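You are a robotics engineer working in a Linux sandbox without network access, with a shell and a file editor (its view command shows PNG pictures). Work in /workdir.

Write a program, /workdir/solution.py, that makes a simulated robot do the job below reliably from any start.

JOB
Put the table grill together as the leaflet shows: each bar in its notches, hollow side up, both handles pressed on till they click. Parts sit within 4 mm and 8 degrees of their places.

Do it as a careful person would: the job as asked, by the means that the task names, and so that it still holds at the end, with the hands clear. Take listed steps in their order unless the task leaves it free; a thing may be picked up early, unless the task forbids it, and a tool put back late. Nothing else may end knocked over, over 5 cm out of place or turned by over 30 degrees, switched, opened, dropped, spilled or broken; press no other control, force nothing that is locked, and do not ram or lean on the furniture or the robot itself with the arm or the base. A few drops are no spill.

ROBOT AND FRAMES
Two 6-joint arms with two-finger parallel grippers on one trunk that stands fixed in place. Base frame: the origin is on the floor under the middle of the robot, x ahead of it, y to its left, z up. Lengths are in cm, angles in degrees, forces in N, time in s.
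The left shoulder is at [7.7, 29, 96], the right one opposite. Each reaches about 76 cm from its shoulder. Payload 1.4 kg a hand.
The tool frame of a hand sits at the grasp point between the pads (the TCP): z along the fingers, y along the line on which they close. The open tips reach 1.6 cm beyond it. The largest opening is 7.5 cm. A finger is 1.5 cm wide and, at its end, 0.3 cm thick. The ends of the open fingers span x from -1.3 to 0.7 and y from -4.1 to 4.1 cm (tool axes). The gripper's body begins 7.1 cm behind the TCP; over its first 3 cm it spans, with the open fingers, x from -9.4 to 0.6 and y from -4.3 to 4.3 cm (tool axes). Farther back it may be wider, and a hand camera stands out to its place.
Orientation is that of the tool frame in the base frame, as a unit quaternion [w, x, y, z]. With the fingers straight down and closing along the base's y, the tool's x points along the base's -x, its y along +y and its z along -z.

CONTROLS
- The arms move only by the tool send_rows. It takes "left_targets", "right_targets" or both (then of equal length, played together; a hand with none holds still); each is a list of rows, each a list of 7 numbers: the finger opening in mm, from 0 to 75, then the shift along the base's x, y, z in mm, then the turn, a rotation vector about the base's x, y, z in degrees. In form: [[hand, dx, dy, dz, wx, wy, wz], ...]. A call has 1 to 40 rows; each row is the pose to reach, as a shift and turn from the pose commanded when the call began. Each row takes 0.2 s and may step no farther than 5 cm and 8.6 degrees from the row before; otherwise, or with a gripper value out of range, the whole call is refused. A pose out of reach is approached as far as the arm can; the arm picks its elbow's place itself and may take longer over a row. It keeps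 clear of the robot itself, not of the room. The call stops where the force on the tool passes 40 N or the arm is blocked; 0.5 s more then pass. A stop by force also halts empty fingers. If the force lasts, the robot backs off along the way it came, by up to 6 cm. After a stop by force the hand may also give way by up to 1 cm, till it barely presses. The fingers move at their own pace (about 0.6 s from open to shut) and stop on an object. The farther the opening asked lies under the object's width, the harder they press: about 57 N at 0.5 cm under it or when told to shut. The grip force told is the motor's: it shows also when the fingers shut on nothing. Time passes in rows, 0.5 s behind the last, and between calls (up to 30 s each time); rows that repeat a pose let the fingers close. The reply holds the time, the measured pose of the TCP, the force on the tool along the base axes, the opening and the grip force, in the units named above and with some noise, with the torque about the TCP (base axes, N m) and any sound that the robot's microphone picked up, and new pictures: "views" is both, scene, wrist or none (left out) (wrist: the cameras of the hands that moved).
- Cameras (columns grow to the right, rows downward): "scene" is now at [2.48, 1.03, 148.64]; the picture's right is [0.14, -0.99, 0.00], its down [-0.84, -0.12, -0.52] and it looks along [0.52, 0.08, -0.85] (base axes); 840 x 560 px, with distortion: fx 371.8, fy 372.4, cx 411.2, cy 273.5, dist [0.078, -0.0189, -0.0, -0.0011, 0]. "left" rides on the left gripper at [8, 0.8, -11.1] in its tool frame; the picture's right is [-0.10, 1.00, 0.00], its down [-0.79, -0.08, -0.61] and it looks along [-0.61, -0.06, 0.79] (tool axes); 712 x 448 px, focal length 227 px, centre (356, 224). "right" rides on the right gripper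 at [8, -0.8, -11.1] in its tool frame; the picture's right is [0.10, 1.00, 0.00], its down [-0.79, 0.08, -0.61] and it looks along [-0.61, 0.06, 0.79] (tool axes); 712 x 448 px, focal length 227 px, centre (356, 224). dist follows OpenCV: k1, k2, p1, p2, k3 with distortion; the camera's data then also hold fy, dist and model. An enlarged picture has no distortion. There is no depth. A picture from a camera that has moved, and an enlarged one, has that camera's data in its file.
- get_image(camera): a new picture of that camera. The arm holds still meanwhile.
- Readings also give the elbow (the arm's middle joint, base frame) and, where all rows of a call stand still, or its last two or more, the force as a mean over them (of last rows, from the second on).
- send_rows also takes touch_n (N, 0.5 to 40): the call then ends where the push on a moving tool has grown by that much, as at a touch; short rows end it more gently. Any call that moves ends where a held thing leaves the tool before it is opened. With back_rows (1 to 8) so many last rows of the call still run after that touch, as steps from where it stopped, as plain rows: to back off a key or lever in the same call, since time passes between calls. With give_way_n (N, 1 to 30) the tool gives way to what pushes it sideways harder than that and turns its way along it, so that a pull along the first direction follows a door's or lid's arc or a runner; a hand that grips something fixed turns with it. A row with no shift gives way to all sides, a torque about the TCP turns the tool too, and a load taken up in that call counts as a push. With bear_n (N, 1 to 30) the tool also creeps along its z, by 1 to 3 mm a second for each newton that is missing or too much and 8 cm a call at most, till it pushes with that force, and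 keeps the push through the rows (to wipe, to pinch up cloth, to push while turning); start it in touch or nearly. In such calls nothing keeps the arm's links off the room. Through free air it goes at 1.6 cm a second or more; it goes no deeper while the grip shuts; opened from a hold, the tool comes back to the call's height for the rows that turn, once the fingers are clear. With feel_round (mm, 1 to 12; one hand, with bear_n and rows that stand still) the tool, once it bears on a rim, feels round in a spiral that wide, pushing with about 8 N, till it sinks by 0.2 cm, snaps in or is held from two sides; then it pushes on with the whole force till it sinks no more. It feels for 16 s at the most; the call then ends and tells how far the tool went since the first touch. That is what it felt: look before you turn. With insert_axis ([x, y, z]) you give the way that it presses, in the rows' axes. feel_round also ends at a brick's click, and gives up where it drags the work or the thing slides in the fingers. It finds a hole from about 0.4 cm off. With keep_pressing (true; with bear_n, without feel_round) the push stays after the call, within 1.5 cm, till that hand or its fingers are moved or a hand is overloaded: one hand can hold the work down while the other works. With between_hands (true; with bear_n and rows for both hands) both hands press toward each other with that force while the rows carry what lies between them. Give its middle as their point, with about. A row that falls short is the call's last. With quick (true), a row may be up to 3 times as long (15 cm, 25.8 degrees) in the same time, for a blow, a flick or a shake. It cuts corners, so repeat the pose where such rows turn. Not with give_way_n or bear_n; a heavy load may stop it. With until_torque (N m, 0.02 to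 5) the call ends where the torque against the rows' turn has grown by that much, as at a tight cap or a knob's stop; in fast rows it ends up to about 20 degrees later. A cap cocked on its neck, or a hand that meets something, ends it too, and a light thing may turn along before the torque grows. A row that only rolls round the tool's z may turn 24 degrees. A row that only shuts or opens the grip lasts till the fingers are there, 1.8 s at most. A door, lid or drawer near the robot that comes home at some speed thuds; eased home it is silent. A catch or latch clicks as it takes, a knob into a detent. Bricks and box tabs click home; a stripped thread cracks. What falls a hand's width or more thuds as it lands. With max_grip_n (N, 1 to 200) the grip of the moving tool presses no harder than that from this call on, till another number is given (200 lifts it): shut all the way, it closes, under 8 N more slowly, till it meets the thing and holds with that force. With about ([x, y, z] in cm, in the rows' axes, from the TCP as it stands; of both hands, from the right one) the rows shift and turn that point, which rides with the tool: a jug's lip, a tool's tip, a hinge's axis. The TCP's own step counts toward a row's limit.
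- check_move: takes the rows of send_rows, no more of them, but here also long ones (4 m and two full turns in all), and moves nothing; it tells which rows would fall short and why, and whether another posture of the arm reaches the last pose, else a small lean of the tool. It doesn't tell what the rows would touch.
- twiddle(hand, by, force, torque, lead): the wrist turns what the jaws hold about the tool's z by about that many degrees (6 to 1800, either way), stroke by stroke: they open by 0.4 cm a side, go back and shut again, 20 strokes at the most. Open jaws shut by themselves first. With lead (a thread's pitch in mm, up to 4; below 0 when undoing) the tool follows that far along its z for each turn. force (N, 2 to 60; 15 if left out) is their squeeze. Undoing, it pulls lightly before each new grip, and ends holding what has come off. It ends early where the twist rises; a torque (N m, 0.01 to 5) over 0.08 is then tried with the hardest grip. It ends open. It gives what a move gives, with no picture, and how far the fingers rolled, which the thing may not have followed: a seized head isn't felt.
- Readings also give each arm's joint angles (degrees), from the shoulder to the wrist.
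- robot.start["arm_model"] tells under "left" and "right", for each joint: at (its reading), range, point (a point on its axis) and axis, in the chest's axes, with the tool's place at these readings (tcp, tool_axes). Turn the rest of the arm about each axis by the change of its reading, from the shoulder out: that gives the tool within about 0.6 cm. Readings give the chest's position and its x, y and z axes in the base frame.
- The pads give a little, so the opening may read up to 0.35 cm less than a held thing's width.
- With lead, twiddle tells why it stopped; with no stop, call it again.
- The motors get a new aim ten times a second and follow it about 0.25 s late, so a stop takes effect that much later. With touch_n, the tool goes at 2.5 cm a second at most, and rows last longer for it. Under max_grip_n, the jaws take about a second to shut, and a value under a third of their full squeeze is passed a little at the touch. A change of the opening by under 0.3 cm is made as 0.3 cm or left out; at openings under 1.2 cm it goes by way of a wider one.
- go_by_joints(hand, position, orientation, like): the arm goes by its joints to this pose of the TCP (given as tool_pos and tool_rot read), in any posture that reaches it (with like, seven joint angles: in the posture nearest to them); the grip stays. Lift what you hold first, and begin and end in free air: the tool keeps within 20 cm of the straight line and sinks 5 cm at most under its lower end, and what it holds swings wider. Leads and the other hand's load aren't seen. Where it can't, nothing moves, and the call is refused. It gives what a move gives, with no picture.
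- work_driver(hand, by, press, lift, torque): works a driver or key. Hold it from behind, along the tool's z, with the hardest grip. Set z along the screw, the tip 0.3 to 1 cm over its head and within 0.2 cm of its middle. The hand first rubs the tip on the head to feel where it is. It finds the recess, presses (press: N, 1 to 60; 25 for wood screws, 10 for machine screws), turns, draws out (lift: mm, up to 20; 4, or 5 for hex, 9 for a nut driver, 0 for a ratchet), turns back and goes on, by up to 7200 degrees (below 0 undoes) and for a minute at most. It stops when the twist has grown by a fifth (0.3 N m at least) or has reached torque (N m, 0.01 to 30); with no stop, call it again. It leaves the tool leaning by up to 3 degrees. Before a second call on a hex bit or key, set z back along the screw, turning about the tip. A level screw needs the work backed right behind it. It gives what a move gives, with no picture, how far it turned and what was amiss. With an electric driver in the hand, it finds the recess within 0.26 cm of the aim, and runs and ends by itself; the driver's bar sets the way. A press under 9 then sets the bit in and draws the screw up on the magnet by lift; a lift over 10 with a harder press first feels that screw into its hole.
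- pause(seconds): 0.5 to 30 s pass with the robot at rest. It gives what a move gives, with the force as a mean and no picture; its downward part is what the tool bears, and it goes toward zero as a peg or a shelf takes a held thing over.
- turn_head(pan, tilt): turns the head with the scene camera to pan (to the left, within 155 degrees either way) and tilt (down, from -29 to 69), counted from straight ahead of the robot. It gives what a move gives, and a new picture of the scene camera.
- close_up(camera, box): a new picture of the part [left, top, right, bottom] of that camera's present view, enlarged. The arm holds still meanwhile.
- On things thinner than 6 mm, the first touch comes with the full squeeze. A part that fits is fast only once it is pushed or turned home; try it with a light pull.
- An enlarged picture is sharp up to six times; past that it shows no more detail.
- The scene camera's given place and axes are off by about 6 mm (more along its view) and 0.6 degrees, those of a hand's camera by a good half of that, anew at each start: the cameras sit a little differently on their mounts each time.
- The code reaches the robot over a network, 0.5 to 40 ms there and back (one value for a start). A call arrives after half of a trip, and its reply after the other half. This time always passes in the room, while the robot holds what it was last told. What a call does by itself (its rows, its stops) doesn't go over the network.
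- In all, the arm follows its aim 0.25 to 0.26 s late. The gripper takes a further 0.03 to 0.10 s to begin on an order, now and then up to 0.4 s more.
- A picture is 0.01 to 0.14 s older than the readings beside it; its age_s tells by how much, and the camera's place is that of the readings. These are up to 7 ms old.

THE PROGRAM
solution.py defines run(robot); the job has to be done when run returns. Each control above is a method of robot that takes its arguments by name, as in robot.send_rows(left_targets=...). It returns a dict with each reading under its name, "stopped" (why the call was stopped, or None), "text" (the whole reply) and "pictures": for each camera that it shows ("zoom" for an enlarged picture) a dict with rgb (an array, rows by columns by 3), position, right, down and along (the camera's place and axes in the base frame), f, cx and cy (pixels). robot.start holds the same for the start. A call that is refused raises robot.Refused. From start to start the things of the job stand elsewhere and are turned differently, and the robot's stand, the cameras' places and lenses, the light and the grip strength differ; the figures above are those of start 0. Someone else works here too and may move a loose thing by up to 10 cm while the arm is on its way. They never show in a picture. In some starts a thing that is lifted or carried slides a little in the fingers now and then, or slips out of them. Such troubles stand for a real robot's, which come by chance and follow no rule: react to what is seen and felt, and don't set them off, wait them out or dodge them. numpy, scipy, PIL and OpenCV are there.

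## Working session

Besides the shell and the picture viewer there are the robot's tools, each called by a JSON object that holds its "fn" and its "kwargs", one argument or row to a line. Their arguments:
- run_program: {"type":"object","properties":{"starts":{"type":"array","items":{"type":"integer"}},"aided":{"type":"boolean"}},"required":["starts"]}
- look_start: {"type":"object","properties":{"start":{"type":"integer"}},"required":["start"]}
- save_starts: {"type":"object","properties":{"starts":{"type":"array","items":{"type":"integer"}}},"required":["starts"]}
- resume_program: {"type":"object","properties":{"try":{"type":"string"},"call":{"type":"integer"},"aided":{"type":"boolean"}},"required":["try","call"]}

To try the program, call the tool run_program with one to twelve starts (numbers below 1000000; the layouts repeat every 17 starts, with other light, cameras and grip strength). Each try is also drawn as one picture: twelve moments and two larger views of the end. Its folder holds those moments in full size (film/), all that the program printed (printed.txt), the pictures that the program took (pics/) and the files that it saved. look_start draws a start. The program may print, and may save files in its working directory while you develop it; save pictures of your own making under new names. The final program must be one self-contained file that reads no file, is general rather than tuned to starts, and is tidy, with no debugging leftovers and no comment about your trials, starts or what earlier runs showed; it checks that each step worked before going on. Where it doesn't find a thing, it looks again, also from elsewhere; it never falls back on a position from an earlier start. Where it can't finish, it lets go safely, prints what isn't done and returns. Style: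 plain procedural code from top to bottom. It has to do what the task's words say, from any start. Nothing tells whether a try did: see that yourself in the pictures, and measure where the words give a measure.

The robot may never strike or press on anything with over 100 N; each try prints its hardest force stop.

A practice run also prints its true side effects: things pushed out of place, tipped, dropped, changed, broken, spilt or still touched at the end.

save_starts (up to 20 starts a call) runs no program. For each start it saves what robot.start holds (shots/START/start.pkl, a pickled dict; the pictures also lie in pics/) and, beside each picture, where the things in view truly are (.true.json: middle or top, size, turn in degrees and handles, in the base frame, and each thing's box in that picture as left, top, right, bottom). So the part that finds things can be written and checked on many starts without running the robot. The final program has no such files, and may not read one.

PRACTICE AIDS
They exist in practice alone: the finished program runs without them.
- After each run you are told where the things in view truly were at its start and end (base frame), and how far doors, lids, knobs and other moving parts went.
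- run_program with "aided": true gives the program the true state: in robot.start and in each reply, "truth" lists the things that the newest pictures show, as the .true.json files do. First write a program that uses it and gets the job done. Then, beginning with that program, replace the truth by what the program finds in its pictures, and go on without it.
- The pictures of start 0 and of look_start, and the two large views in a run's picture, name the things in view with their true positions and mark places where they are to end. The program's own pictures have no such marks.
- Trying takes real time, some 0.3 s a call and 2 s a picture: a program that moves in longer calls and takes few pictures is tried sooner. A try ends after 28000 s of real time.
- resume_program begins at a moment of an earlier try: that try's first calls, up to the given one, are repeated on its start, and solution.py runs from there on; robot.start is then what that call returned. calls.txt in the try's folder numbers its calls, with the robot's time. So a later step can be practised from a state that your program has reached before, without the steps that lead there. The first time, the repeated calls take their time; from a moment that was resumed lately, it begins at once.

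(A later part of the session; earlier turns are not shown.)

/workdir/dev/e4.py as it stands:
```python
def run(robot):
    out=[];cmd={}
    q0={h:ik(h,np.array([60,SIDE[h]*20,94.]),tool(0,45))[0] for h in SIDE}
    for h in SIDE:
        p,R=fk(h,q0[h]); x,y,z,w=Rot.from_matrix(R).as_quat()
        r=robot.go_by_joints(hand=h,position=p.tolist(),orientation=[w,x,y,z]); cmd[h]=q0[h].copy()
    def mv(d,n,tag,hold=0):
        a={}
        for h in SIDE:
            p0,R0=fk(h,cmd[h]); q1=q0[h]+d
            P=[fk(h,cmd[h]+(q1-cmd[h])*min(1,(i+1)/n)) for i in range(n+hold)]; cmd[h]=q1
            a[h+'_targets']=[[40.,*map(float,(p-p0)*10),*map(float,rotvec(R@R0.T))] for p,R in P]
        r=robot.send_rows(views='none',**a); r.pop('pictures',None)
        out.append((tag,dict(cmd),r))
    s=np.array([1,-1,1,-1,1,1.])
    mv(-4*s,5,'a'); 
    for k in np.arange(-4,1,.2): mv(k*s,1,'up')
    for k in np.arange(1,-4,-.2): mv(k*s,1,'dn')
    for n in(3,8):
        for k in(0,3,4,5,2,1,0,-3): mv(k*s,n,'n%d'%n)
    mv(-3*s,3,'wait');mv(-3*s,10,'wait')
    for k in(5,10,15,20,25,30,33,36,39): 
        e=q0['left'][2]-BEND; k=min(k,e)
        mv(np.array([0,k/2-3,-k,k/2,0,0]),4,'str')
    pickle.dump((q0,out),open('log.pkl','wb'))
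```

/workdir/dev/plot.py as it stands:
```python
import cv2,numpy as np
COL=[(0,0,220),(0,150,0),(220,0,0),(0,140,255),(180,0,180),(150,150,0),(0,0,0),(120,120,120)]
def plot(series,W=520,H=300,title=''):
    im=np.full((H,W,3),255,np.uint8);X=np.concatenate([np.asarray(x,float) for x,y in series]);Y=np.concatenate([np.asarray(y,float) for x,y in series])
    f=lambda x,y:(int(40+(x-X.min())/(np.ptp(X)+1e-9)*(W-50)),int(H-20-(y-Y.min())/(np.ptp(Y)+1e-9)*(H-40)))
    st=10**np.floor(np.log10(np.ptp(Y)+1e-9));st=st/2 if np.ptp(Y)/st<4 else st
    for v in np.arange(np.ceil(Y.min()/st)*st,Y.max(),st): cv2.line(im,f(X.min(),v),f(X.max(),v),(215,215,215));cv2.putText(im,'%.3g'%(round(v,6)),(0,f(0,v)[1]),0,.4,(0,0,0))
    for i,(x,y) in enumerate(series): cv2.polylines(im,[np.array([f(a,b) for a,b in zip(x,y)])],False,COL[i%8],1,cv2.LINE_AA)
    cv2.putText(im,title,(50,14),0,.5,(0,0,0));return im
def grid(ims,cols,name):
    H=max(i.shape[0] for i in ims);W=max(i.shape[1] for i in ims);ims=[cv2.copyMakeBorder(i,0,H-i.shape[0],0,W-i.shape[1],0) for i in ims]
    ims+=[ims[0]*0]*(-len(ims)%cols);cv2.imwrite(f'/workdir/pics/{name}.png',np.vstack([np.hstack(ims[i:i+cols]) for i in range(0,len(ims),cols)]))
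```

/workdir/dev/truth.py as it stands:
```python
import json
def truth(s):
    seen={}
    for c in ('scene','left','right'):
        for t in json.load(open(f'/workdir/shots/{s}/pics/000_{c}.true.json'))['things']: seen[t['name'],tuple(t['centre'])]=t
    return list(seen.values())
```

View /workdir/pics/o1.png

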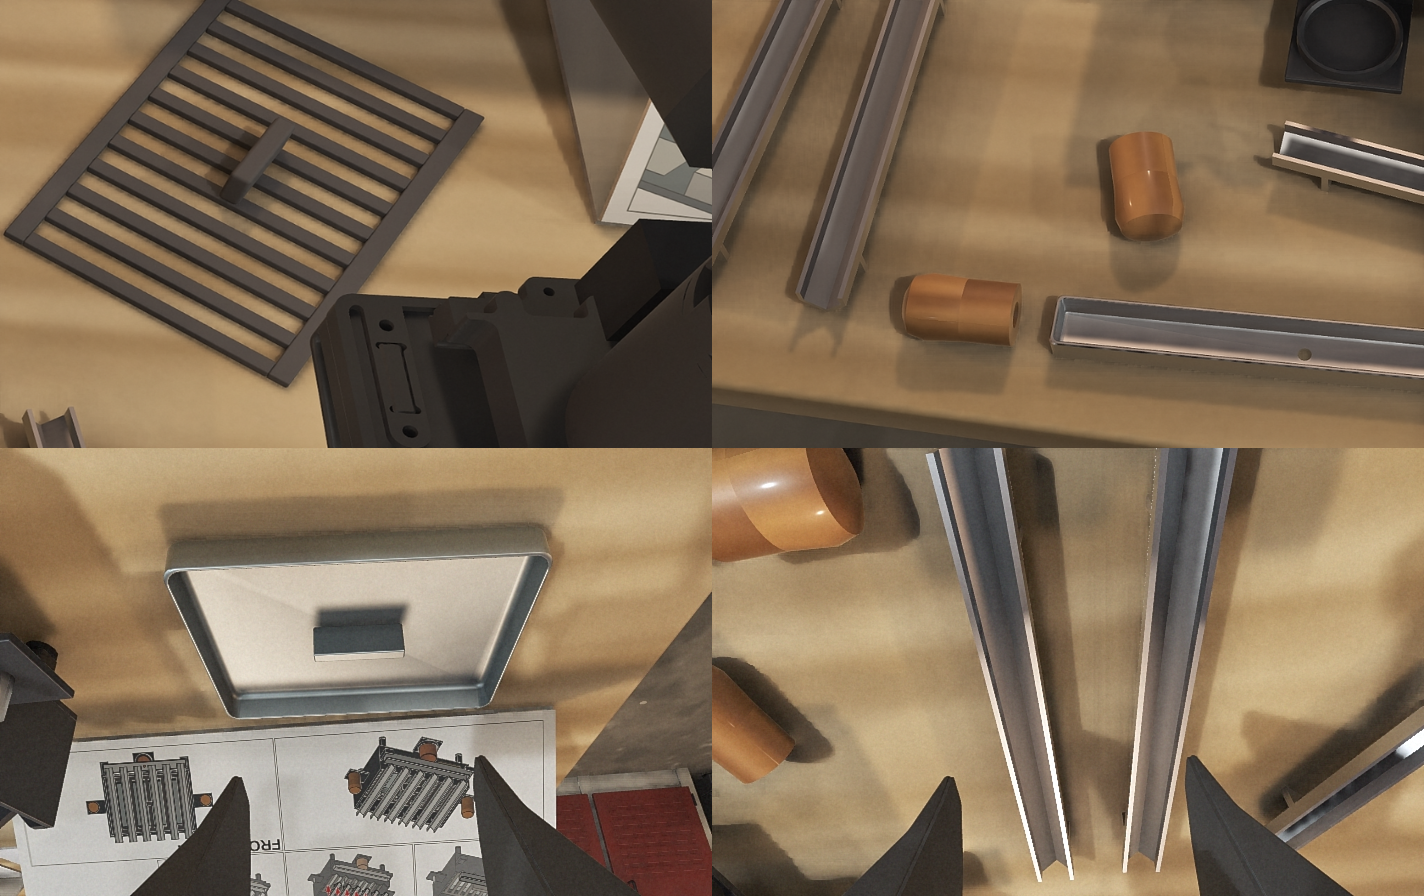

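```bash
mkdir -p /workdir/src && cd /workdir/src && cat > p1.py <<'E'
"""Assembles the table grill: ash pan, coal grate, grease cup, gutter, six bars, two handles.

The head camera finds the parts. The hand cameras match edge models of them to
guide each grasp and each placing. Lengths are in cm, angles in degrees, and a
pose is a 4 x 4 matrix in the base frame.
"""
import itertools

import cv2
import numpy as np
from numpy.linalg import inv, norm
from scipy.spatial import ConvexHull
from scipy.spatial.transform import Rotation

TABLE = 74.0
RANDOM = np.random.default_rng(0)


class Trouble(Exception):
    """A step did not go as planned."""


# ---------------------------------------------------------------- poses

def pose(place=(0, 0, 0), turn=(0, 0, 0)):
    matrix = np.eye(4)
    matrix[:3, :3] = Rotation.from_rotvec(np.radians(turn)).as_matrix()
    matrix[:3, 3] = place
    return matrix


def flat(x, y, z, yaw=0.0):
    return pose((x, y, z), (0, 0, yaw))


def yaw_of(matrix):
    return np.degrees(np.arctan2(matrix[1, 0], matrix[0, 0]))


def moved(matrix, step):
    """The pose shifted by step[:3] and turned about its own origin by step[3:]."""
    result = pose(turn=step[3:] if len(step) > 3 else (0, 0, 0)) @ matrix
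    result[:3, 3] = matrix[:3, 3] + step[:3]
    return result


def step_between(start, end):
    turn = Rotation.from_matrix(end[:3, :3] @ start[:3, :3].T).as_rotvec()
    return np.r_[end[:3, 3] - start[:3, 3], np.degrees(turn)]


def apply(matrix, points):
    return points @ matrix[:3, :3].T + matrix[:3, 3]


# ---------------------------------------------------------------- shapes, as lists of convex solids

def box(xs, ys, zs):
    return np.array(list(itertools.product(xs, ys, zs)), float)


def prism(xs, outline):
    return np.array([(x, y, z) for x in xs for y, z in outline], float)


def rod(x, y, profile, sides=24):
    angles = np.arange(sides) * 2 * np.pi / sides
    return np.array([(x + r * np.cos(a), y + r * np.sin(a), z) for r, z in profile for a in angles])


def ring(x, y, radii, zs, sides=24, arc=(0, 360)):
    angles = np.radians(np.linspace(*arc, sides + 1))
    return [np.array([(x + r * np.cos(a), y + r * np.sin(a), z)
                      for r in radii for z in zs for a in angles[i:i + 2]]) for i in range(sides)]


def tray(half_x, half_y, height, wall, corner):
    x, y = half_x - corner, half_y - corner
    solids = [box((-x, x), (-half_y, half_y), (0, .2)), box((-half_x, half_x), (-y, y), (0, .2))]
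    for k in (1, -1):
        solids += [box((k * (half_x - wall), k * half_x), (-y, y), (0, height)),
                   box((-x, x), (k * (half_y - wall), k * half_y), (0, height))]
    for i, (cx, cy) in enumerate([(x, y), (-x, y), (-x, -y), (x, -y)]):
        solids += ring(cx, cy, (corner - wall, corner), (0, height), 4, (90 * i, 90 * i + 90))
    return solids


NOTCHES = (np.arange(6) - 2.5) * 3.6
RIM = 10.5


def grill_shape():
    """The origin is on the table under the middle of the body; the cup holder points to -x."""
    solids = [box((-7.9, 7.9), (-11.2, 11.2), (3.5, 4.0)), box((-12.8, -7.9), (-2.6, 2.6), (2.6, 3.0)),
              box((-7.95, -7.8), (3.4, 9.03), (4.5, 5.9))] + ring(-10.3, 0, (2.2, 2.38), (3.0, 3.7))
    for k in (1, -1):
        wall = (k * 7.52, k * 7.9)
        solids += [box((-7.9, 7.9), (k * 10.82, k * 11.2), (3.5, RIM)),
                   box(wall, (-11.2, 11.2), (3.5, 9.42)),
                   box((-7.52, 7.52), (k * 9.0, k * 10.82), (4.0, 6.25)),
                   box((k * 6.05, k * 7.4), (-4.9, 4.9), (4.0, 4.7)),
                   box((-1.7, 1.7), (k * 11.2, k * 16), (7.0, 7.4)),
                   rod(0, k * 14.33, [(.4, 7.4), (.4, 9.2), (.25, 9.4)], 16),
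                   box((-11.1, -7.9), (k * 9.02, k * 11.1), (6.8, 7.12)),
                   box((-11.1, -10.83), (k * 9.02, k * 11.1), (6.8, 7.94)),
                   box((-11.1, -7.9), (k * 10.78, k * 11.1), (6.8, 7.94))]
        solids += [prism(wall, [(y, 9.42), (y + 1.08, RIM), (y + 2.52, RIM), (y + 3.6, 9.42)])
                   for y in NOTCHES[:-1]]
        for j in (1, -1):
            solids += [prism(wall, [(j * 9, 9.42), (j * 10.08, RIM), (j * 11.2, RIM), (j * 11.2, 9.42)]),
                       rod(j * 6.2, k * 9.5, [(.8, 0), (.8, .4)], 16),
                       box((j * 5.6, j * 6.8), (k * 8.9, k * 10.1), (.4, 3.5))]
    return solids


def grate_shape():
    return ([box((k * 6.1, k * 7.1), (-10.4, 10.4), (0, .33)) for k in (1, -1)]
            + [box((-6.1, 6.1), (y - .4, y + .4), (0, .33)) for y in range(-10, 11, 2)]
            + [box((-.41, .41), (-2.38, 2.38), (.33, 2.3))])


def bar_shape():
    solids = []
    for k in (1, -1):
        solids += [prism((-9.5, 9.5), [(k * .79, 2.12), (k, 2.12), (k, 1.31), (k * .79, 1.4)]),
                   prism((-9.5, 9.5), [(k, 1.31), (k * .79, 1.4), (0, .66), (0, .34)])]
        solids += [prism((j * 6.95, j * 7.26), [(0, 0), (k, 0), (k, 1.31), (0, .34)]) for j in (1, -1)]
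    return solids


def finger_shapes(opening):
    """Both fingers in the tool frame."""
    tip = [(x, y, z) for x, z in ((.62, 1.42), (-.67, 1.59), (-1.15, .6)) for y in (0, .2)]
    middle = box((.62, -3.07), (0, .84), (-1.7,))
    root = box((.62, -5.6), (0, 2.48), (-5.4,))
    return [(solid + (0, opening / 2 + .06, 0)) * (1, k, 1)
            for k in (1, -1) for solid in (np.vstack([tip, middle]), np.vstack([middle, root]))]


def depth(shape, points):
    """How far each point lies outside the shape; negative inside."""
    planes = shape['planes']
    return np.maximum.reduceat(points @ planes[:, :3].T + planes[:, 3], shape['starts'], 1).min(1)


def make_shape(solids, spacing=.5):
    """Bounding planes of the solids, and points along those edges that show from outside."""
    planes, starts, rows = [], [], []
    for corners in solids:
        hull = ConvexHull(corners)
        faces = hull.equations
        starts.append(len(planes))
        planes += list(faces[np.unique(faces.round(4), axis=0, return_index=True)[1]])
        for face, (triangle, neighbours) in enumerate(zip(hull.simplices, hull.neighbors)):
            for k, other in enumerate(neighbours):
                if other > face and faces[face, :3] @ faces[other, :3] < .9999:
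                    a, b = corners[np.delete(triangle, k)]
                    count = max(1, round(norm(b - a) / spacing))
                    rows += [np.r_[a + (b - a) * (i + .5) / count, (b - a) / norm(b - a),
                                   faces[face, :3], faces[other, :3]] for i in range(count)]
    rows = np.array(rows)
    rows = rows[np.unique(rows[:, :3].round(2), axis=0, return_index=True)[1]]
    shape = {'solids': solids, 'planes': np.array(planes), 'starts': np.array(starts)}
    points, along, normal, normal2 = np.split(rows, 4, axis=1)
    across = np.cross(along, normal)
    filled = sum(depth(shape, points + .03 * (np.cos(a) * normal + np.sin(a) * across)) < 1e-6
                 for a in (np.arange(24) + .5) * np.pi / 12)
    smooth = (normal * normal2).sum(1) > .9
    keep = np.where(smooth, filled <= 12, (abs(filled - 12) > 1) & (filled < 24))
    shape.update(points=points[keep], along=along[keep], normal=normal[keep], normal2=normal2[keep],
                 smooth=smooth[keep], radius=norm(points, axis=1).max())
    return shape


# A handle has its origin at its middle and its bore towards -z; all others at their underside.
SHAPES = {
    'grill': make_shape(grill_shape()),
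    'pan': make_shape(tray(5.75, 8.7, 1.8, .14, .65) + [box((-.27, .27), (-2.5, 2.5), (.2, 2.15))]),
    'grate': make_shape(grate_shape()),
    'cup': make_shape(ring(0, 0, (1.8, 1.97), (0, 3.5)) + [rod(0, 0, [(1.97, 0), (1.97, .2)])], .3),
    'gutter': make_shape(tray(1.2, 10.5, 1.6, .11, .3), .4),
    'bar': make_shape(bar_shape(), .4),
    'handle': make_shape(ring(0, 0, (.5, 1.4), (-2.3, -.2))
                         + [rod(0, 0, [(1.4, -.2), (1.49, 1.3), (1.3, 2.02), (.01, 2.3)])], .25),
}
COUNTS = {'grill': 1, 'pan': 1, 'grate': 1, 'cup': 1, 'gutter': 1, 'bar': 6, 'handle': 2}


def resting(kind, x, y, yaw):
    """The pose of a part that lies on the table; a handle has its dome towards yaw."""
    if kind == 'handle':
        return flat(x, y, TABLE + 1.45, yaw) @ pose(turn=(0, 88.5, 0))
    return flat(x, y, TABLE, yaw)


E
cat > p2.py <<'E'
# ---------------------------------------------------------------- matching edge models to pictures

def make_view(picture):
    """The camera's data, the log picture and maps of edge strength for eight directions."""
    camera = pose(picture['position'])
    axes = np.column_stack([picture['right'], picture['down'], picture['along']])
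    camera[:3, :3] = Rotation.from_matrix(axes).as_matrix()
    image = cv2.GaussianBlur(np.log(np.float32(picture['rgb']) + 20), (0, 0), .8)
    noise = 3 * np.median(norm(image[::3, 1:] - image[::3, :-1], axis=2))
    return {'pose': camera, 'image': image, 'noise': noise, 'f': picture['f'],
            'centre': np.array([picture['cx'], picture['cy']]) - .5,
            'size': np.array(image.shape[1::-1]), 'edges': {}}


def edge_maps(view, blur):
    if not view['edges']:
        dx, dy = (cv2.Sobel(view['image'], -1, k, 1 - k) / 8 for k in (1, 0))
        xx, yy, xy = (dx * dx).sum(2), (dy * dy).sum(2), (dx * dy).sum(2)
        angle = np.arctan2(2 * xy, xx - yy)
        strength = (xx + yy) / (xx + yy + view['noise'] ** 2 + .03 ** 2)
        view['edges'][0] = [strength * np.exp(4 * np.cos(angle - np.float32(k * np.pi / 4)) - 4)
                            for k in range(8)]
    if blur not in view['edges']:
        view['edges'][blur] = np.sqrt([cv2.GaussianBlur(m, (0, 0), blur) for m in view['edges'][0]])
    return view['edges'][blur]


def project(view, points):
    local = apply(inv(view['pose']), points)
    return view['centre'] + view['f'] * local[..., :2] / np.maximum(local[..., 2:], .5)


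def hidden(shape, place, eye, points):
    """Which points the shape at this place hides from the eye."""
    eye, points = apply(inv(place), eye), apply(inv(place), points)
    rays = points - eye
    nearest = np.clip(-(rays @ eye) / (rays * rays).sum(1), 0, 1)
    near = norm(eye + nearest[:, None] * rays, axis=1) < shape['radius']
    planes = shape['planes']
    slope = rays[near] @ planes[:, :3].T
    with np.errstate(all='ignore'):
        crossing = -(planes[:, :3] @ eye + planes[:, 3] + .03) / slope
    enter = np.maximum.reduceat(np.where(slope < 0, crossing, -np.inf), shape['starts'], 1)
    leave = np.minimum.reduceat(np.where(slope > 0, crossing, np.inf), shape['starts'], 1)
    near[near] = (np.maximum(enter, 0) < np.minimum(leave, 1)).any(1)
    return near


def visible_edges(view, bodies, screens=(), outline_only=False):
    """Points and directions of the edges that the camera sees on bodies, given as (shape, pose)."""
    eye, found = view['pose'][:3, 3], []
    for shape, place in bodies:
        sight = apply(inv(place), eye) - shape['points']
        outline = ((sight * shape['normal']).sum(1) > 0) != ((sight * shape['normal2']).sum(1) > 0)
        keep = outline if outline_only else outline | ~shape['smooth']
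        found.append(np.hstack([apply(place, shape['points'][keep]), shape['along'][keep] @ place[:3, :3].T]))
    edges = np.vstack(found)
    pixels = project(view, edges[:, :3])
    edges = edges[((pixels > 3) & (pixels < view['size'] - 4)).all(1)
                  & ((edges[:, :3] - eye) @ view['pose'][:3, 2] > 2)]
    for shape, place in [*screens, *bodies]:
        edges = edges[~hidden(shape, place, eye, edges[:, :3])]
    return edges


def linearise(view, edges, frame):
    """Pixels and normals of edges given in a frame, and how the pixels follow a step of that frame."""
    points = apply(frame, edges[:, :3])
    pixels = project(view, points)
    tangent = project(view, points + .01 * edges[:, 3:] @ frame[:3, :3].T) - pixels
    normal = tangent[:, ::-1] * (1, -1) / (norm(tangent, axis=1)[:, None] + 1e-9)
    shift = np.stack([project(view, points + .01 * axis) - pixels for axis in np.eye(3)], 2) / .01
    spin = np.radians(np.cross((points - frame[:3, 3])[:, None], shift))
    return pixels, normal, np.concatenate([shift, spin], 2)


def edge_peaks(view, pixels, normal, reach):
    """Offsets and weights of the picture's edges along each normal."""
    offsets = np.arange(-reach - 1, reach + 1.01, .5)
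    line = pixels[:, None] + offsets[:, None] * normal[:, None]
    profile = 0
    for side in (-1.5, 0, 1.5):
        at = np.float32(line + side * normal[:, None, ::-1] * (1, -1))
        profile += cv2.remap(view['image'], at, None, cv2.INTER_CUBIC, borderMode=cv2.BORDER_REPLICATE) / 3
    slope = norm(profile[:, 2:] - profile[:, :-2], axis=2)
    before, middle, after = slope[:, :-2], slope[:, 1:-1], slope[:, 2:]
    peak = (middle > before) & (middle >= after) & (middle > view['noise'])
    offsets = offsets[2:-2] + .25 * (before - after) / np.minimum(before - 2 * middle + after, -1e-9)
    return np.where(peak, offsets, 0), np.where(peak, middle ** 2 / (middle ** 2 + .01), 0)


def search(view, edges, frame, spread):
    """A rough match by a narrowing random search; spread holds the likely error of each coordinate."""
    edges = edges[RANDOM.permutation(len(edges))[:250]]
    pixels, normal, slopes = linearise(view, edges, frame)
    direction = np.round(np.arctan2(normal[:, 1], normal[:, 0]) * 8 / np.pi).astype(int) % 8
    slopes = np.float32(slopes * spread).transpose(1, 2, 0)
    scale = np.sqrt((slopes ** 2).mean((0, 2)))
    tries = RANDOM.normal(size=(2500, 6)).astype(np.float32)
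    for blur in (6, 6, 3, 3, 1.5, 1.5):
        u, v = (np.clip(pixels[:, k] + tries @ slopes[k] + .5, 0, view['size'][k] - 1).astype(int) for k in (0, 1))
        score = edge_maps(view, blur)[direction, v, u].mean(1) - .002 * (tries ** 2).sum(1)
        best = tries[np.argsort(-score)[:60]]
        jitter = RANDOM.normal(size=(900, 6)) * np.minimum(.7 * blur / (scale + 1e-9), .5)
        tries = np.float32(np.vstack([best, np.repeat(best, 15, 0) + jitter]))
    return moved(frame, best[0] * spread)


def refine(view, edges, frame, prior, spread, widths):
    """Gauss-Newton match with soft choice among edges; gives the frame and the share that matched."""
    for width in widths:
        pixels, normal, slopes = linearise(view, edges, frame)
        slopes = (slopes * normal[:, :, None]).sum(1) * spread
        offsets, strengths = edge_peaks(view, pixels, normal, int(3 * width + 1))
        start, step = step_between(prior, frame) / spread, np.zeros(6)
        for _ in range(4):
            weights = strengths * np.exp(-.5 * ((offsets - (slopes @ step)[:, None]) / width) ** 2)
            total = weights.sum(1)
            wanted = (weights * offsets).sum(1) / (total + 1e-9)
            weighted = slopes.T * total / (total + .15)
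            step = np.linalg.solve(weighted @ slopes + 2 * np.eye(6), weighted @ wanted - 2 * start)
        frame = moved(frame, step * spread)
    return frame, np.mean(total / (total + .15))


def fit(view, bodies, frame, spread, screens=(), rough=True, outline_only=False):
    """Moves the bodies as one, with the frame, to where the picture shows them.

    Gives the frame's new pose and the share of the edges that matched."""
    spread, prior, score = np.array(spread, float) + 1e-4, frame, 0.0
    for stage in range(0 if rough else 1, 3):
        change = frame @ inv(prior)
        edges = visible_edges(view, [(shape, change @ place) for shape, place in bodies], screens, outline_only)
        if len(edges) < 20:
            return prior, 0.0
        edges = np.hstack([apply(inv(frame), edges[:, :3]), edges[:, 3:] @ frame[:3, :3]])
        if stage == 0:
            frame = search(view, edges, frame, spread)
        else:
            frame, score = refine(view, edges, frame, prior, spread, (2.5, 1.8) if stage == 1 else (1.2, .9, .8))
    return frame, score


def fit_part(view, kind, place, spread, screens=(), rough=True):
    return fit(view, [(SHAPES[kind], place)], place, spread, screens, rough)


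E
cat > p3.py <<'E'
# ---------------------------------------------------------------- the survey by the head camera

CELL = .25
GRID = np.stack(np.meshgrid(np.arange(22, 94, CELL), np.arange(-60, 66, CELL), indexing='ij'), 2)
ON_TABLE = np.array([1, 1, .1, .5, .5, 8])


def grid_at(height):
    return np.dstack([GRID, np.full(GRID.shape[:2], TABLE + height)])


def top_view(view, layer, height):
    """A layer of the picture as seen from above, true for things at this height over the table."""
    return cv2.remap(layer, np.float32(project(view, grid_at(height))), None, cv2.INTER_LINEAR)


def enlarged(robot, whole, corners):
    """An enlarged picture of the head camera that covers these points."""
    pixels = project(whole, corners)
    low, high = np.maximum(pixels.min(0), 0), np.minimum(pixels.max(0), whole['size'])
    return robot.close_up(camera='scene', box=[int(v) for v in (*low, *high)])['pictures']['zoom']


def stitched(tiles):
    """Joins enlarged pictures that were taken from one place."""
    f = max(tile['f'] for tile in tiles)
    corners = np.array([(np.array([u, v]) - (tile['cx'], tile['cy'])) * f / tile['f']
                        for tile in tiles for u, v in ((0, 0), tile['rgb'].shape[1::-1])])
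    centre, size = -corners.min(0), np.ptp(corners, axis=0).astype(int)
    total, weights = 0, 1e-6
    for tile in tiles:
        scale = f / tile['f']
        shift = centre - .5 - scale * (np.array([tile['cx'], tile['cy']]) - .5)
        ramp = np.minimum(np.arange(tile['rgb'].shape[1]), np.arange(tile['rgb'].shape[1])[::-1]) + 1.
        layers = np.float32(np.dstack([tile['rgb'], np.ones(tile['rgb'].shape[:2])]) * ramp[:, None])
        layers = cv2.warpAffine(layers, np.column_stack([scale * np.eye(2), shift]), tuple(size), flags=cv2.INTER_CUBIC)
        total, weights = total + layers[..., :3], weights + np.maximum(layers[..., 3:], 0)
    return dict(tiles[0], rgb=np.clip(total / weights, 0, 255), f=f, cx=centre[0], cy=centre[1])


def colour_layers(view):
    """How much each pixel looks like steel, copper or black paint, judged against the table's wood."""
    image = view['image']
    warmth, light = image[..., 0] - image[..., 2], image[..., 1]
    warmth, light = (layer - np.median(top_view(view, layer, 0)[40:170, 110:390]) for layer in (warmth, light))
    steel, copper = np.clip(-warmth / .15 - .3, 0, 1), np.clip(warmth / .15 - .6, 0, 1)
    black = steel * np.clip(-light / .3 - .7, 0, 1)
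    return {'grill': black, 'pan': steel, 'grate': steel, 'gutter': steel, 'bar': steel,
            'cup': copper, 'handle': copper, 'dim': np.clip(-light / .2, 0, 1)}


def silhouette(size, outlines):
    mask = np.zeros(size[::-1], np.uint8)
    for pixels in outlines:
        cv2.fillConvexPoly(mask, cv2.convexHull(np.int32(pixels * 8)), 1, shift=3)
    return mask


def covered(view, kind, place):
    return silhouette(view['size'], [project(view, apply(place, solid)) for solid in SHAPES[kind]['solids']])


def contrast_mask(mask, width):
    """Weights that take the mean inside the mask less the mean of a band around it."""
    band = cv2.dilate(mask, np.ones((2 * width + 1,) * 2, np.uint8)) - mask
    return np.float32(mask / max(mask.sum(), 1) - band / max(band.sum(), 1))


def guesses(view, kind, layer):
    """Poses on the table where the colours suit this kind of part, best first."""
    height, eye = (6 if kind == 'grill' else 1.3), view['pose'][:3, 3]
    top = top_view(view, layer, height)
    half = int((SHAPES[kind]['radius'] + 3) / CELL)
    yaws = {'grill': range(-40, 41, 5), 'cup': [0], 'handle': range(0, 180, 20)}.get(kind, range(0, 180, 4))
    scores = []
    for yaw in yaws:
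        rays = [apply(resting(kind, 55, 0, yaw), solid) - eye for solid in SHAPES[kind]['solids']]
        shadows = [eye + ray * (TABLE + height - eye[2]) / ray[:, 2:] - (55, 0, 0) for ray in rays]
        mask = silhouette((2 * half + 1,) * 2, [shadow[:, 1::-1] / CELL + half for shadow in shadows])
        scores.append(cv2.filter2D(top, -1, contrast_mask(mask, 4)))
    best, which = np.max(scores, 0), np.argmax(scores, 0)
    found = []
    while best.max() > .25 and len(found) < COUNTS[kind] + (4 if kind in ('bar', 'gutter') else 2):
        cell = np.unravel_index(best.argmax(), best.shape)
        found.append(resting(kind, *GRID[cell], yaws[which[cell]]))
        best[depth(SHAPES[kind], apply(inv(found[-1]), grid_at(1)[::2, ::2].reshape(-1, 3)))
             .reshape(best[::2, ::2].shape).repeat(2, 0).repeat(2, 1) < 1.2] = 0
    return found


E
cat > ../dev/t1.py <<'E'
import sys,glob,json,time,pickle
for f in('p1','p2','p3'): exec(open(f'/workdir/src/{f}.py').read())
from truth import truth
from plot import *
def load(f):
    c=json.load(open(f+'.json')); c['rgb']=cv2.imread(f+'.png')[:,:,::-1].copy(); return c
def tiles(s):
    d=glob.glob(f'/workdir/runs/00[67]_start{s}')[0]
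    return [load(d+'/pics/%03d_zoom'%i) for i in(4,5)]
NAME={'table grill':'grill','ash pan':'pan','coal grate':'grate','grease cup':'cup','grease gutter':'gutter','grill bar':'bar','wooden handle':'handle'}
def overlay(v,items,sc=1):
    im=np.clip(np.exp(v['image'])-20,0,255);im=(255*(im/255)**.7).astype(np.uint8)[:,:,::-1];im=cv2.resize(im,None,fx=sc,fy=sc,interpolation=cv2.INTER_CUBIC)
    for e,col in items:
        for u,w in project(v,e[:,:3]): cv2.circle(im,(int(round(((u+.5)*sc-.5)*8)),int(round(((w+.5)*sc-.5)*8))),6,col,-1,cv2.LINE_AA,3)
    return im
if __name__=='__main__':
  for s in map(int,sys.argv[1:]):
    t0=time.time();v=make_view(stitched(tiles(s)));L=colour_layers(v);T=truth(s);items=[]
    g=guesses(v,'grill',L['grill'])[0];G,sc=fit_part(v,'grill',g,[1,1,1.2,.8,.8,3])
    lev=flat(G[0,3],G[1,3],TABLE,yaw_of(G));v['pose']=lev@inv(G)@v['pose'];print(s,'grill',round(sc,2),np.round(step_between(lev,G),2),round(time.time()-t0,1));G=lev
    tg=[t for t in T if t['name']=='table grill'][0];W=flat(*tg['centre'][:2],TABLE,tg['yaw']+90)@flat(2.45,0,0)@inv(G)
    for k in list(COUNTS)[1:]:
        out=[];t0=time.time()
        for g in guesses(v,k,L[k]):
            P,sc=fit_part(v,k,g,ON_TABLE*.6,[(SHAPES['grill'],G)]);c=(contrast_mask(covered(v,k,P),6)*L[k]).sum()
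            d,n=min((norm((W@P)[:2,3]-t['centre'][:2]),NAME[t['name']]) for t in T if t['name'] in NAME)
            out.append('%s %.1f:%.2f/%.2f'%('*' if n==k and d<1 else n[:3],d,sc,c))
            if n==k and d<1: items.append((visible_edges(v,[(SHAPES[k],P)]),(0,255,0)))
        print(' ',k,' | '.join(out),round(time.time()-t0,1))
    cv2.imwrite('/workdir/pics/o1.png',overlay(v,items+[(visible_edges(v,[(SHAPES['grill'],G)]),(0,0,255))]))
E
cd ../dev && time python3 t1.py 0 9
```

```text
0 grill 0.79 [ 0.    0.    0.27 -0.21 -0.09 -0.  ] 1.1
  pan * 0.2:0.73/0.88 | gra 25.6:0.42/0.57 | cup 26.8:0.34/0.48 0.7
  grate * 0.3:0.85/0.68 0.4
  cup * 0.3:0.72/0.89 | han 0.0:0.49/0.72 | cup 27.2:0.49/0.48 0.3
  gutter han 10.0:0.16/0.19 | han 8.5:0.13/0.23 | cup 18.5:0.30/0.22 | bar 17.5:0.00/0.37 | cup 10.8:0.39/-0.33 0.8
  bar * 0.1:0.80/0.80 | * 0.1:0.78/0.78 | * 0.1:0.80/0.80 | cup 17.7:0.36/-0.42 | * 0.2:0.78/0.77 | gut 0.6:0.64/0.60 | han 9.8:0.00/0.08 | cup 11.6:0.31/-0.37 | * 0.2:0.77/0.70 | han 10.6:0.00/0.06 0.9
  handle cup 0.3:0.52/0.68 | * 0.3:0.63/0.89 | * 0.2:0.76/0.85 | cup 26.8:0.54/0.46 0.4
9 grill 0.75 [ 0.    0.   -0.22 -0.71  0.33  0.  ] 0.9
  pan * 0.1:0.69/0.89 | gra 23.8:0.41/0.57 | bar 33.9:0.44/0.33 0.6
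  grate * 0.1:0.83/0.72 | gra 9.9:0.46/0.33 0.5
  cup * 0.1:0.75/0.86 | han 0.3:0.42/0.69 | han 0.4:0.40/0.69 0.3
  gutter bar 20.9:0.35/-0.35 | bar 14.1:0.37/-0.33 | han 12.9:0.27/0.21 | bar 13.1:0.30/0.20 | gut 11.0:0.46/-0.47 0.8
  bar * 0.0:0.70/0.86 | * 0.0:0.74/0.74 | * 0.0:0.79/0.86 | * 0.0:0.71/0.76 | gut 0.7:0.55/0.65 | * 0.0:0.77/0.75 | han 11.1:0.27/-0.34 | bar 13.2:0.22/-0.17 | bar 13.6:0.20/0.10 | bar 23.7:0.31/-0.42 0.9
  handle * 0.1:0.79/0.89 | * 0.0:0.74/0.90 | cup 0.5:0.38/0.65 | bar 30.4:0.51/0.44 0.4
real	0m10.138s
user	0m15.045s
sys	0m1.114s
```

```bash
cd /workdir/src && python3 - <<'E'
s=open('p3.py').read()
s=s.replace("    return cv2.remap(layer, np.float32(project(view, grid_at(height))), None, cv2.INTER_LINEAR)","    pixels = np.float32(project(view, grid_at(height)))\n    return cv2.remap(layer, pixels, None, cv2.INTER_LINEAR, borderMode=cv2.BORDER_REPLICATE)")
open('p3.py','w').write(s)
E
cd ../dev && python3 t1.py 0 9
```

```text
0 grill 0.79 [ 0.    0.    0.27 -0.21 -0.09 -0.  ] 1.0
  pan * 0.2:0.73/0.88 | gra 25.6:0.42/0.57 | cup 26.8:0.34/0.48 0.6
  grate * 0.3:0.85/0.68 0.3
  cup * 0.3:0.72/0.89 | han 0.0:0.49/0.72 | cup 27.2:0.49/0.48 0.2
  gutter * 0.2:0.81/0.77 | bar 0.7:0.53/0.57 | bar 0.7:0.59/0.57 | bar 1.1:0.52/0.57 | bar 0.8:0.62/0.45 0.7
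  bar * 0.1:0.80/0.80 | * 0.1:0.78/0.77 | * 0.1:0.80/0.80 | * 0.2:0.78/0.77 | gut 0.6:0.63/0.60 | * 0.2:0.77/0.70 | * 0.1:0.85/0.77 | gra 25.1:0.54/0.27 | gra 18.7:0.29/-0.28 | pan 7.3:0.60/-0.40 0.8
  handle cup 0.3:0.51/0.68 | * 0.3:0.63/0.89 | * 0.2:0.76/0.84 | cup 26.8:0.52/0.46 0.3
9 grill 0.75 [ 0.    0.   -0.22 -0.71  0.34  0.  ] 0.9
  pan * 0.2:0.69/0.89 | gra 23.8:0.41/0.57 | gra 26.7:0.39/0.43 0.6
  grate * 0.1:0.83/0.72 | gra 9.9:0.46/0.33 0.4
  cup * 0.1:0.74/0.86 | han 0.3:0.43/0.69 | han 0.4:0.41/0.69 0.2
  gutter * 0.1:0.72/0.79 | bar 1.0:0.41/0.63 | bar 1.5:0.50/0.16 | bar 1.1:0.55/0.44 | bar 1.1:0.48/0.63 0.8
  bar * 0.0:0.70/0.86 | * 0.0:0.74/0.74 | * 0.0:0.79/0.86 | * 0.0:0.71/0.76 | gut 0.7:0.55/0.65 | * 0.0:0.77/0.75 | * 0.1:0.62/0.76 | pan 10.8:0.45/-0.08 | pan 4.7:0.56/0.43 | gra 19.1:0.26/0.26 0.8
  handle * 0.1:0.78/0.89 | * 0.0:0.74/0.90 | cup 0.2:0.43/0.57 | bar 30.4:0.51/0.44 0.3
```

View /workdir/pics/o1.png

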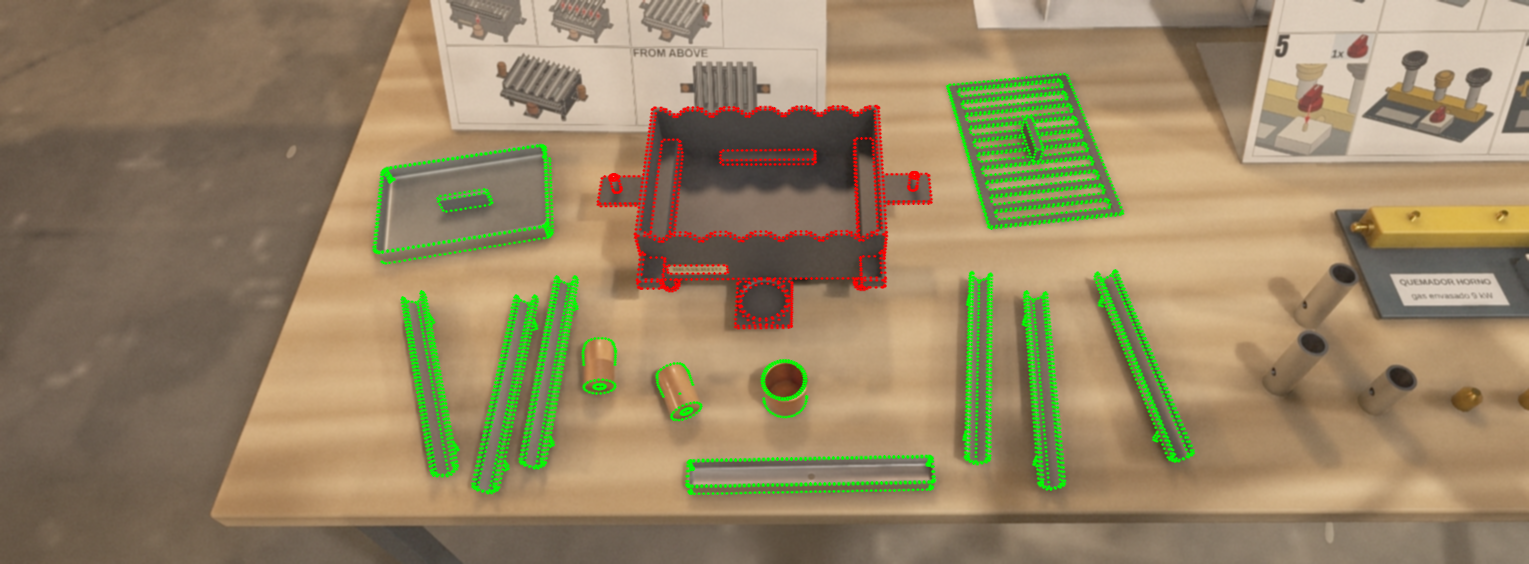

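```bash
cd /workdir/src && python3 - <<'E'
s=open('p1.py').read()
old=s[s.index("def ring("):s.index("def tray(")]
new='''def ring(x, y, radii, zs, sides=24, arc=(0, 360)):
    """Pieces of a round wall; each overlaps the next, so that the outside counts as smooth."""
    angles = np.radians(arc[0] + np.arange(sides + 2) * (arc[1] - arc[0]) / sides)
    return [np.array([(x + r * np.cos(a), y + r * np.sin(a), z)
                      for r, count in zip(radii, (2, 3)) for z in zs for a in angles[i:i + count]])
            for i in range(sides)]


'''
s=s.replace(old,new)
s=s.replace("    rows = np.array(rows)\n","    rows = np.array(sorted(rows, key=lambda row: -row[6:9] @ row[9:]))\n")
s=s.replace("""make_shape(ring(0, 0, (.5, 1.4), (-2.3, -.2))
                         + [rod(0, 0, [(1.4, -.2), (1.49, 1.3), (1.3, 2.02), (.01, 2.3)])], .25),""",
"""make_shape([rod(0, 0, [(1.4, -2.3), (1.4, -.2)]), rod(0, 0, [(.5, -2.35), (.5, -2.2)], 12),
                          rod(0, 0, [(1.4, -.2), (1.49, 1.3), (1.3, 2.02), (.01, 2.3)])], .25),""")
open('p1.py','w').write(s)
E
cat >> p3.py <<'E'
def obstacle_points(view, layers, known):
    """Points on whatever else stands on the table: columns that are unlike bare wood from foot to top."""
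    odd = np.maximum(layers['bar'], layers['cup']) > .8
    wood = np.uint8(top_view(view, np.float32(~odd & (layers['dim'] < .5)), 0) > .5)
    table = silhouette(wood.shape[::-1], [np.argwhere(cv2.erode(wood, np.ones((9, 9), np.uint8)))[:, ::-1]])
    explained = cv2.dilate(sum(covered(view, kind, place) for kind, place in known), np.ones((11, 11), np.uint8)) > 0
    tops = cv2.morphologyEx(np.float32(odd & ~explained), cv2.MORPH_OPEN, np.ones((5, 5), np.uint8))
    solid = np.float32(odd | (layers['dim'] > .6))
    standing = (table > 0) & (top_view(view, np.float32(explained), 0) < .5)
    heights = np.zeros(wood.shape)
    for height in np.arange(0, 26, .5):
        standing &= top_view(view, solid, height) > .5
        heights[standing & (top_view(view, tops, height) > .5)] = height
    heights = cv2.dilate(heights, np.ones((3, 3), np.uint8))[::3, ::3]
    return np.vstack([np.column_stack([GRID[::3, ::3][heights > drop], TABLE + heights[heights > drop] - drop])
                      for drop in np.arange(0, 26, 1.5)])


E
cat > ../dev/t2.py <<'E'
exec(open('/workdir/dev/t1.py').read().split("if __name__")[0])
ims=[];ALL={}
for s in map(int,sys.argv[1:]):
    t0=time.time();v=make_view(stitched(tiles(s)));L=colour_layers(v);T=truth(s);items=[]
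    g=guesses(v,'grill',L['grill'])[0];G,sc=fit_part(v,'grill',g,[1,1,1.2,.8,.8,3])
    lev=flat(G[0,3],G[1,3],TABLE,yaw_of(G));v['pose']=lev@inv(G)@v['pose'];G=lev;known=[('grill',G)]
    tg=[t for t in T if t['name']=='table grill'][0];W=flat(*tg['centre'][:2],TABLE,tg['yaw']+90)@flat(2.45,0,0)@inv(G)
    good=[];bad=[];hs=[]
    for k in list(COUNTS)[1:]:
        for g in guesses(v,k,L[k]):
            F=[fit_part(v,k,h,ON_TABLE*.6,[(SHAPES['grill'],G)]) for h in([g,moved(g,(0,0,0,0,0,180))] if k=='handle' else[g])]
            P,sc=max(F,key=lambda f:f[1]);c=(contrast_mask(covered(v,k,P),6)*L[k]).sum()
            d,n,ty=min((norm((W@P)[:2,3]-t['centre'][:2]),NAME[t['name']],t['yaw']) for t in T if t['name'] in NAME)
            if n==k and d<1:
                known.append((k,P));good.append((round(sc+c,2),k,round(sc,2),round(d,1)))
                if k=='handle':hs.append('%d:%.2f'%((np.degrees(np.arctan2(P[1,2],P[0,2]))-ty)%360-180,abs(F[0][1]-F[1][1])))
            else: bad.append((round(sc+c,2),k,n if d<2 else '-'))
    O=obstacle_points(v,L,known);ALL[s]=(known,O)
    print(s,len(good),'worst',*min(good),'| maxd',max(g[3] for g in good),'| false',*max(bad),'|',*max(b for b in bad if b[2]=='-'),'|',*hs,len(O),round(time.time()-t0,1))
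    im=np.clip(np.exp(top_view(v,v['image'],0))-20,0,255).astype(np.uint8)[:,:,::-1].copy()
    for x,y,z in O[np.argsort(O[:,2])]: cv2.circle(im,(int((y+60)/CELL),int((x-22)/CELL)),1,(255,int(255-(z-74)*10),0) if z<79 else (0,int(255-(z-74)*9),255),-1)
    ims.append(im[::-1,::-1].copy())
grid(ims[:12],3,'o1');pickle.dump(ALL,open('/workdir/dev/worlds.pkl','wb'))
E
cd ../dev && python3 t2.py $(seq 0 16)
```

```text
0 12 worst 1.47 bar 0.77 0.2 | maxd 0.3 | false 1.23 bar gutter | 0.99 pan - | 0:0.09 0:0.07 22422 4.7
1 12 worst 1.42 bar 0.66 0.1 | maxd 0.2 | false 1.3 bar gutter | 0.97 cup - | 0:0.05 0:0.06 25084 4.7
2 12 worst 1.22 bar 0.64 0.3 | maxd 0.3 | false 1.66 gutter - | 1.66 gutter - | 0:0.04 -1:0.10 15490 4.6
3 12 worst 1.23 handle 0.66 0.2 | maxd 0.2 | false 1.57 gutter - | 1.57 gutter - | 0:0.01 1:0.05 22052 4.5
4 12 worst 1.38 bar 0.7 0.2 | maxd 0.3 | false 1.47 bar gutter | 1.03 pan - | 0:0.10 0:0.05 17431 4.5
5 12 worst 1.4 bar 0.67 0.1 | maxd 0.3 | false 1.38 bar gutter | 0.99 gutter - | 0:0.11 1:0.06 23019 4.6
6 12 worst 1.44 bar 0.73 0.1 | maxd 0.2 | false 1.45 bar - | 1.45 bar - | 0:0.10 1:0.02 26141 4.4
7 12 worst 1.33 bar 0.73 0.1 | maxd 0.2 | false 1.19 bar gutter | 1.01 pan - | 0:0.09 0:0.03 23318 4.6
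8 12 worst 1.43 bar 0.75 0.1 | maxd 0.2 | false 1.4 bar gutter | 1.06 pan - | 0:0.04 0:0.02 28077 4.9
9 12 worst 1.38 bar 0.62 0.1 | maxd 0.2 | false 1.2 handle cup | 0.99 pan - | 0:0.01 0:0.09 29747 4.9
10 12 worst 1.39 bar 0.64 0.3 | maxd 0.4 | false 1.49 bar gutter | 0.99 bar - | 0:0.03 0:0.10 18190 4.7
11 12 worst 1.5 bar 0.73 0.0 | maxd 0.2 | false 1.51 bar gutter | 0.99 handle - | 1:0.07 1:0.09 19013 4.5
12 12 worst 1.46 bar 0.74 0.2 | maxd 0.3 | false 1.2 bar gutter | 1.01 pan - | 0:0.15 0:0.21 28160 4.7
13 12 worst 1.36 bar 0.67 0.2 | maxd 0.2 | false 1.45 bar - | 1.45 bar - | 0:0.03 0:0.03 22631 4.7
14 12 worst 1.25 bar 0.74 0.3 | maxd 0.3 | false 1.4 bar gutter | 1.01 pan - | 0:0.01 0:0.03 24749 4.7
15 12 worst 1.47 gutter 0.69 0.2 | maxd 0.2 | false 1.27 bar gutter | 1.0 pan - | 0:0.19 0:0.06 21300 4.9
16 12 worst 1.56 handle 0.78 0.0 | maxd 0.2 | false 1.24 handle cup | 1.05 pan - | 0:0.03 0:0.00 28870 4.6
```

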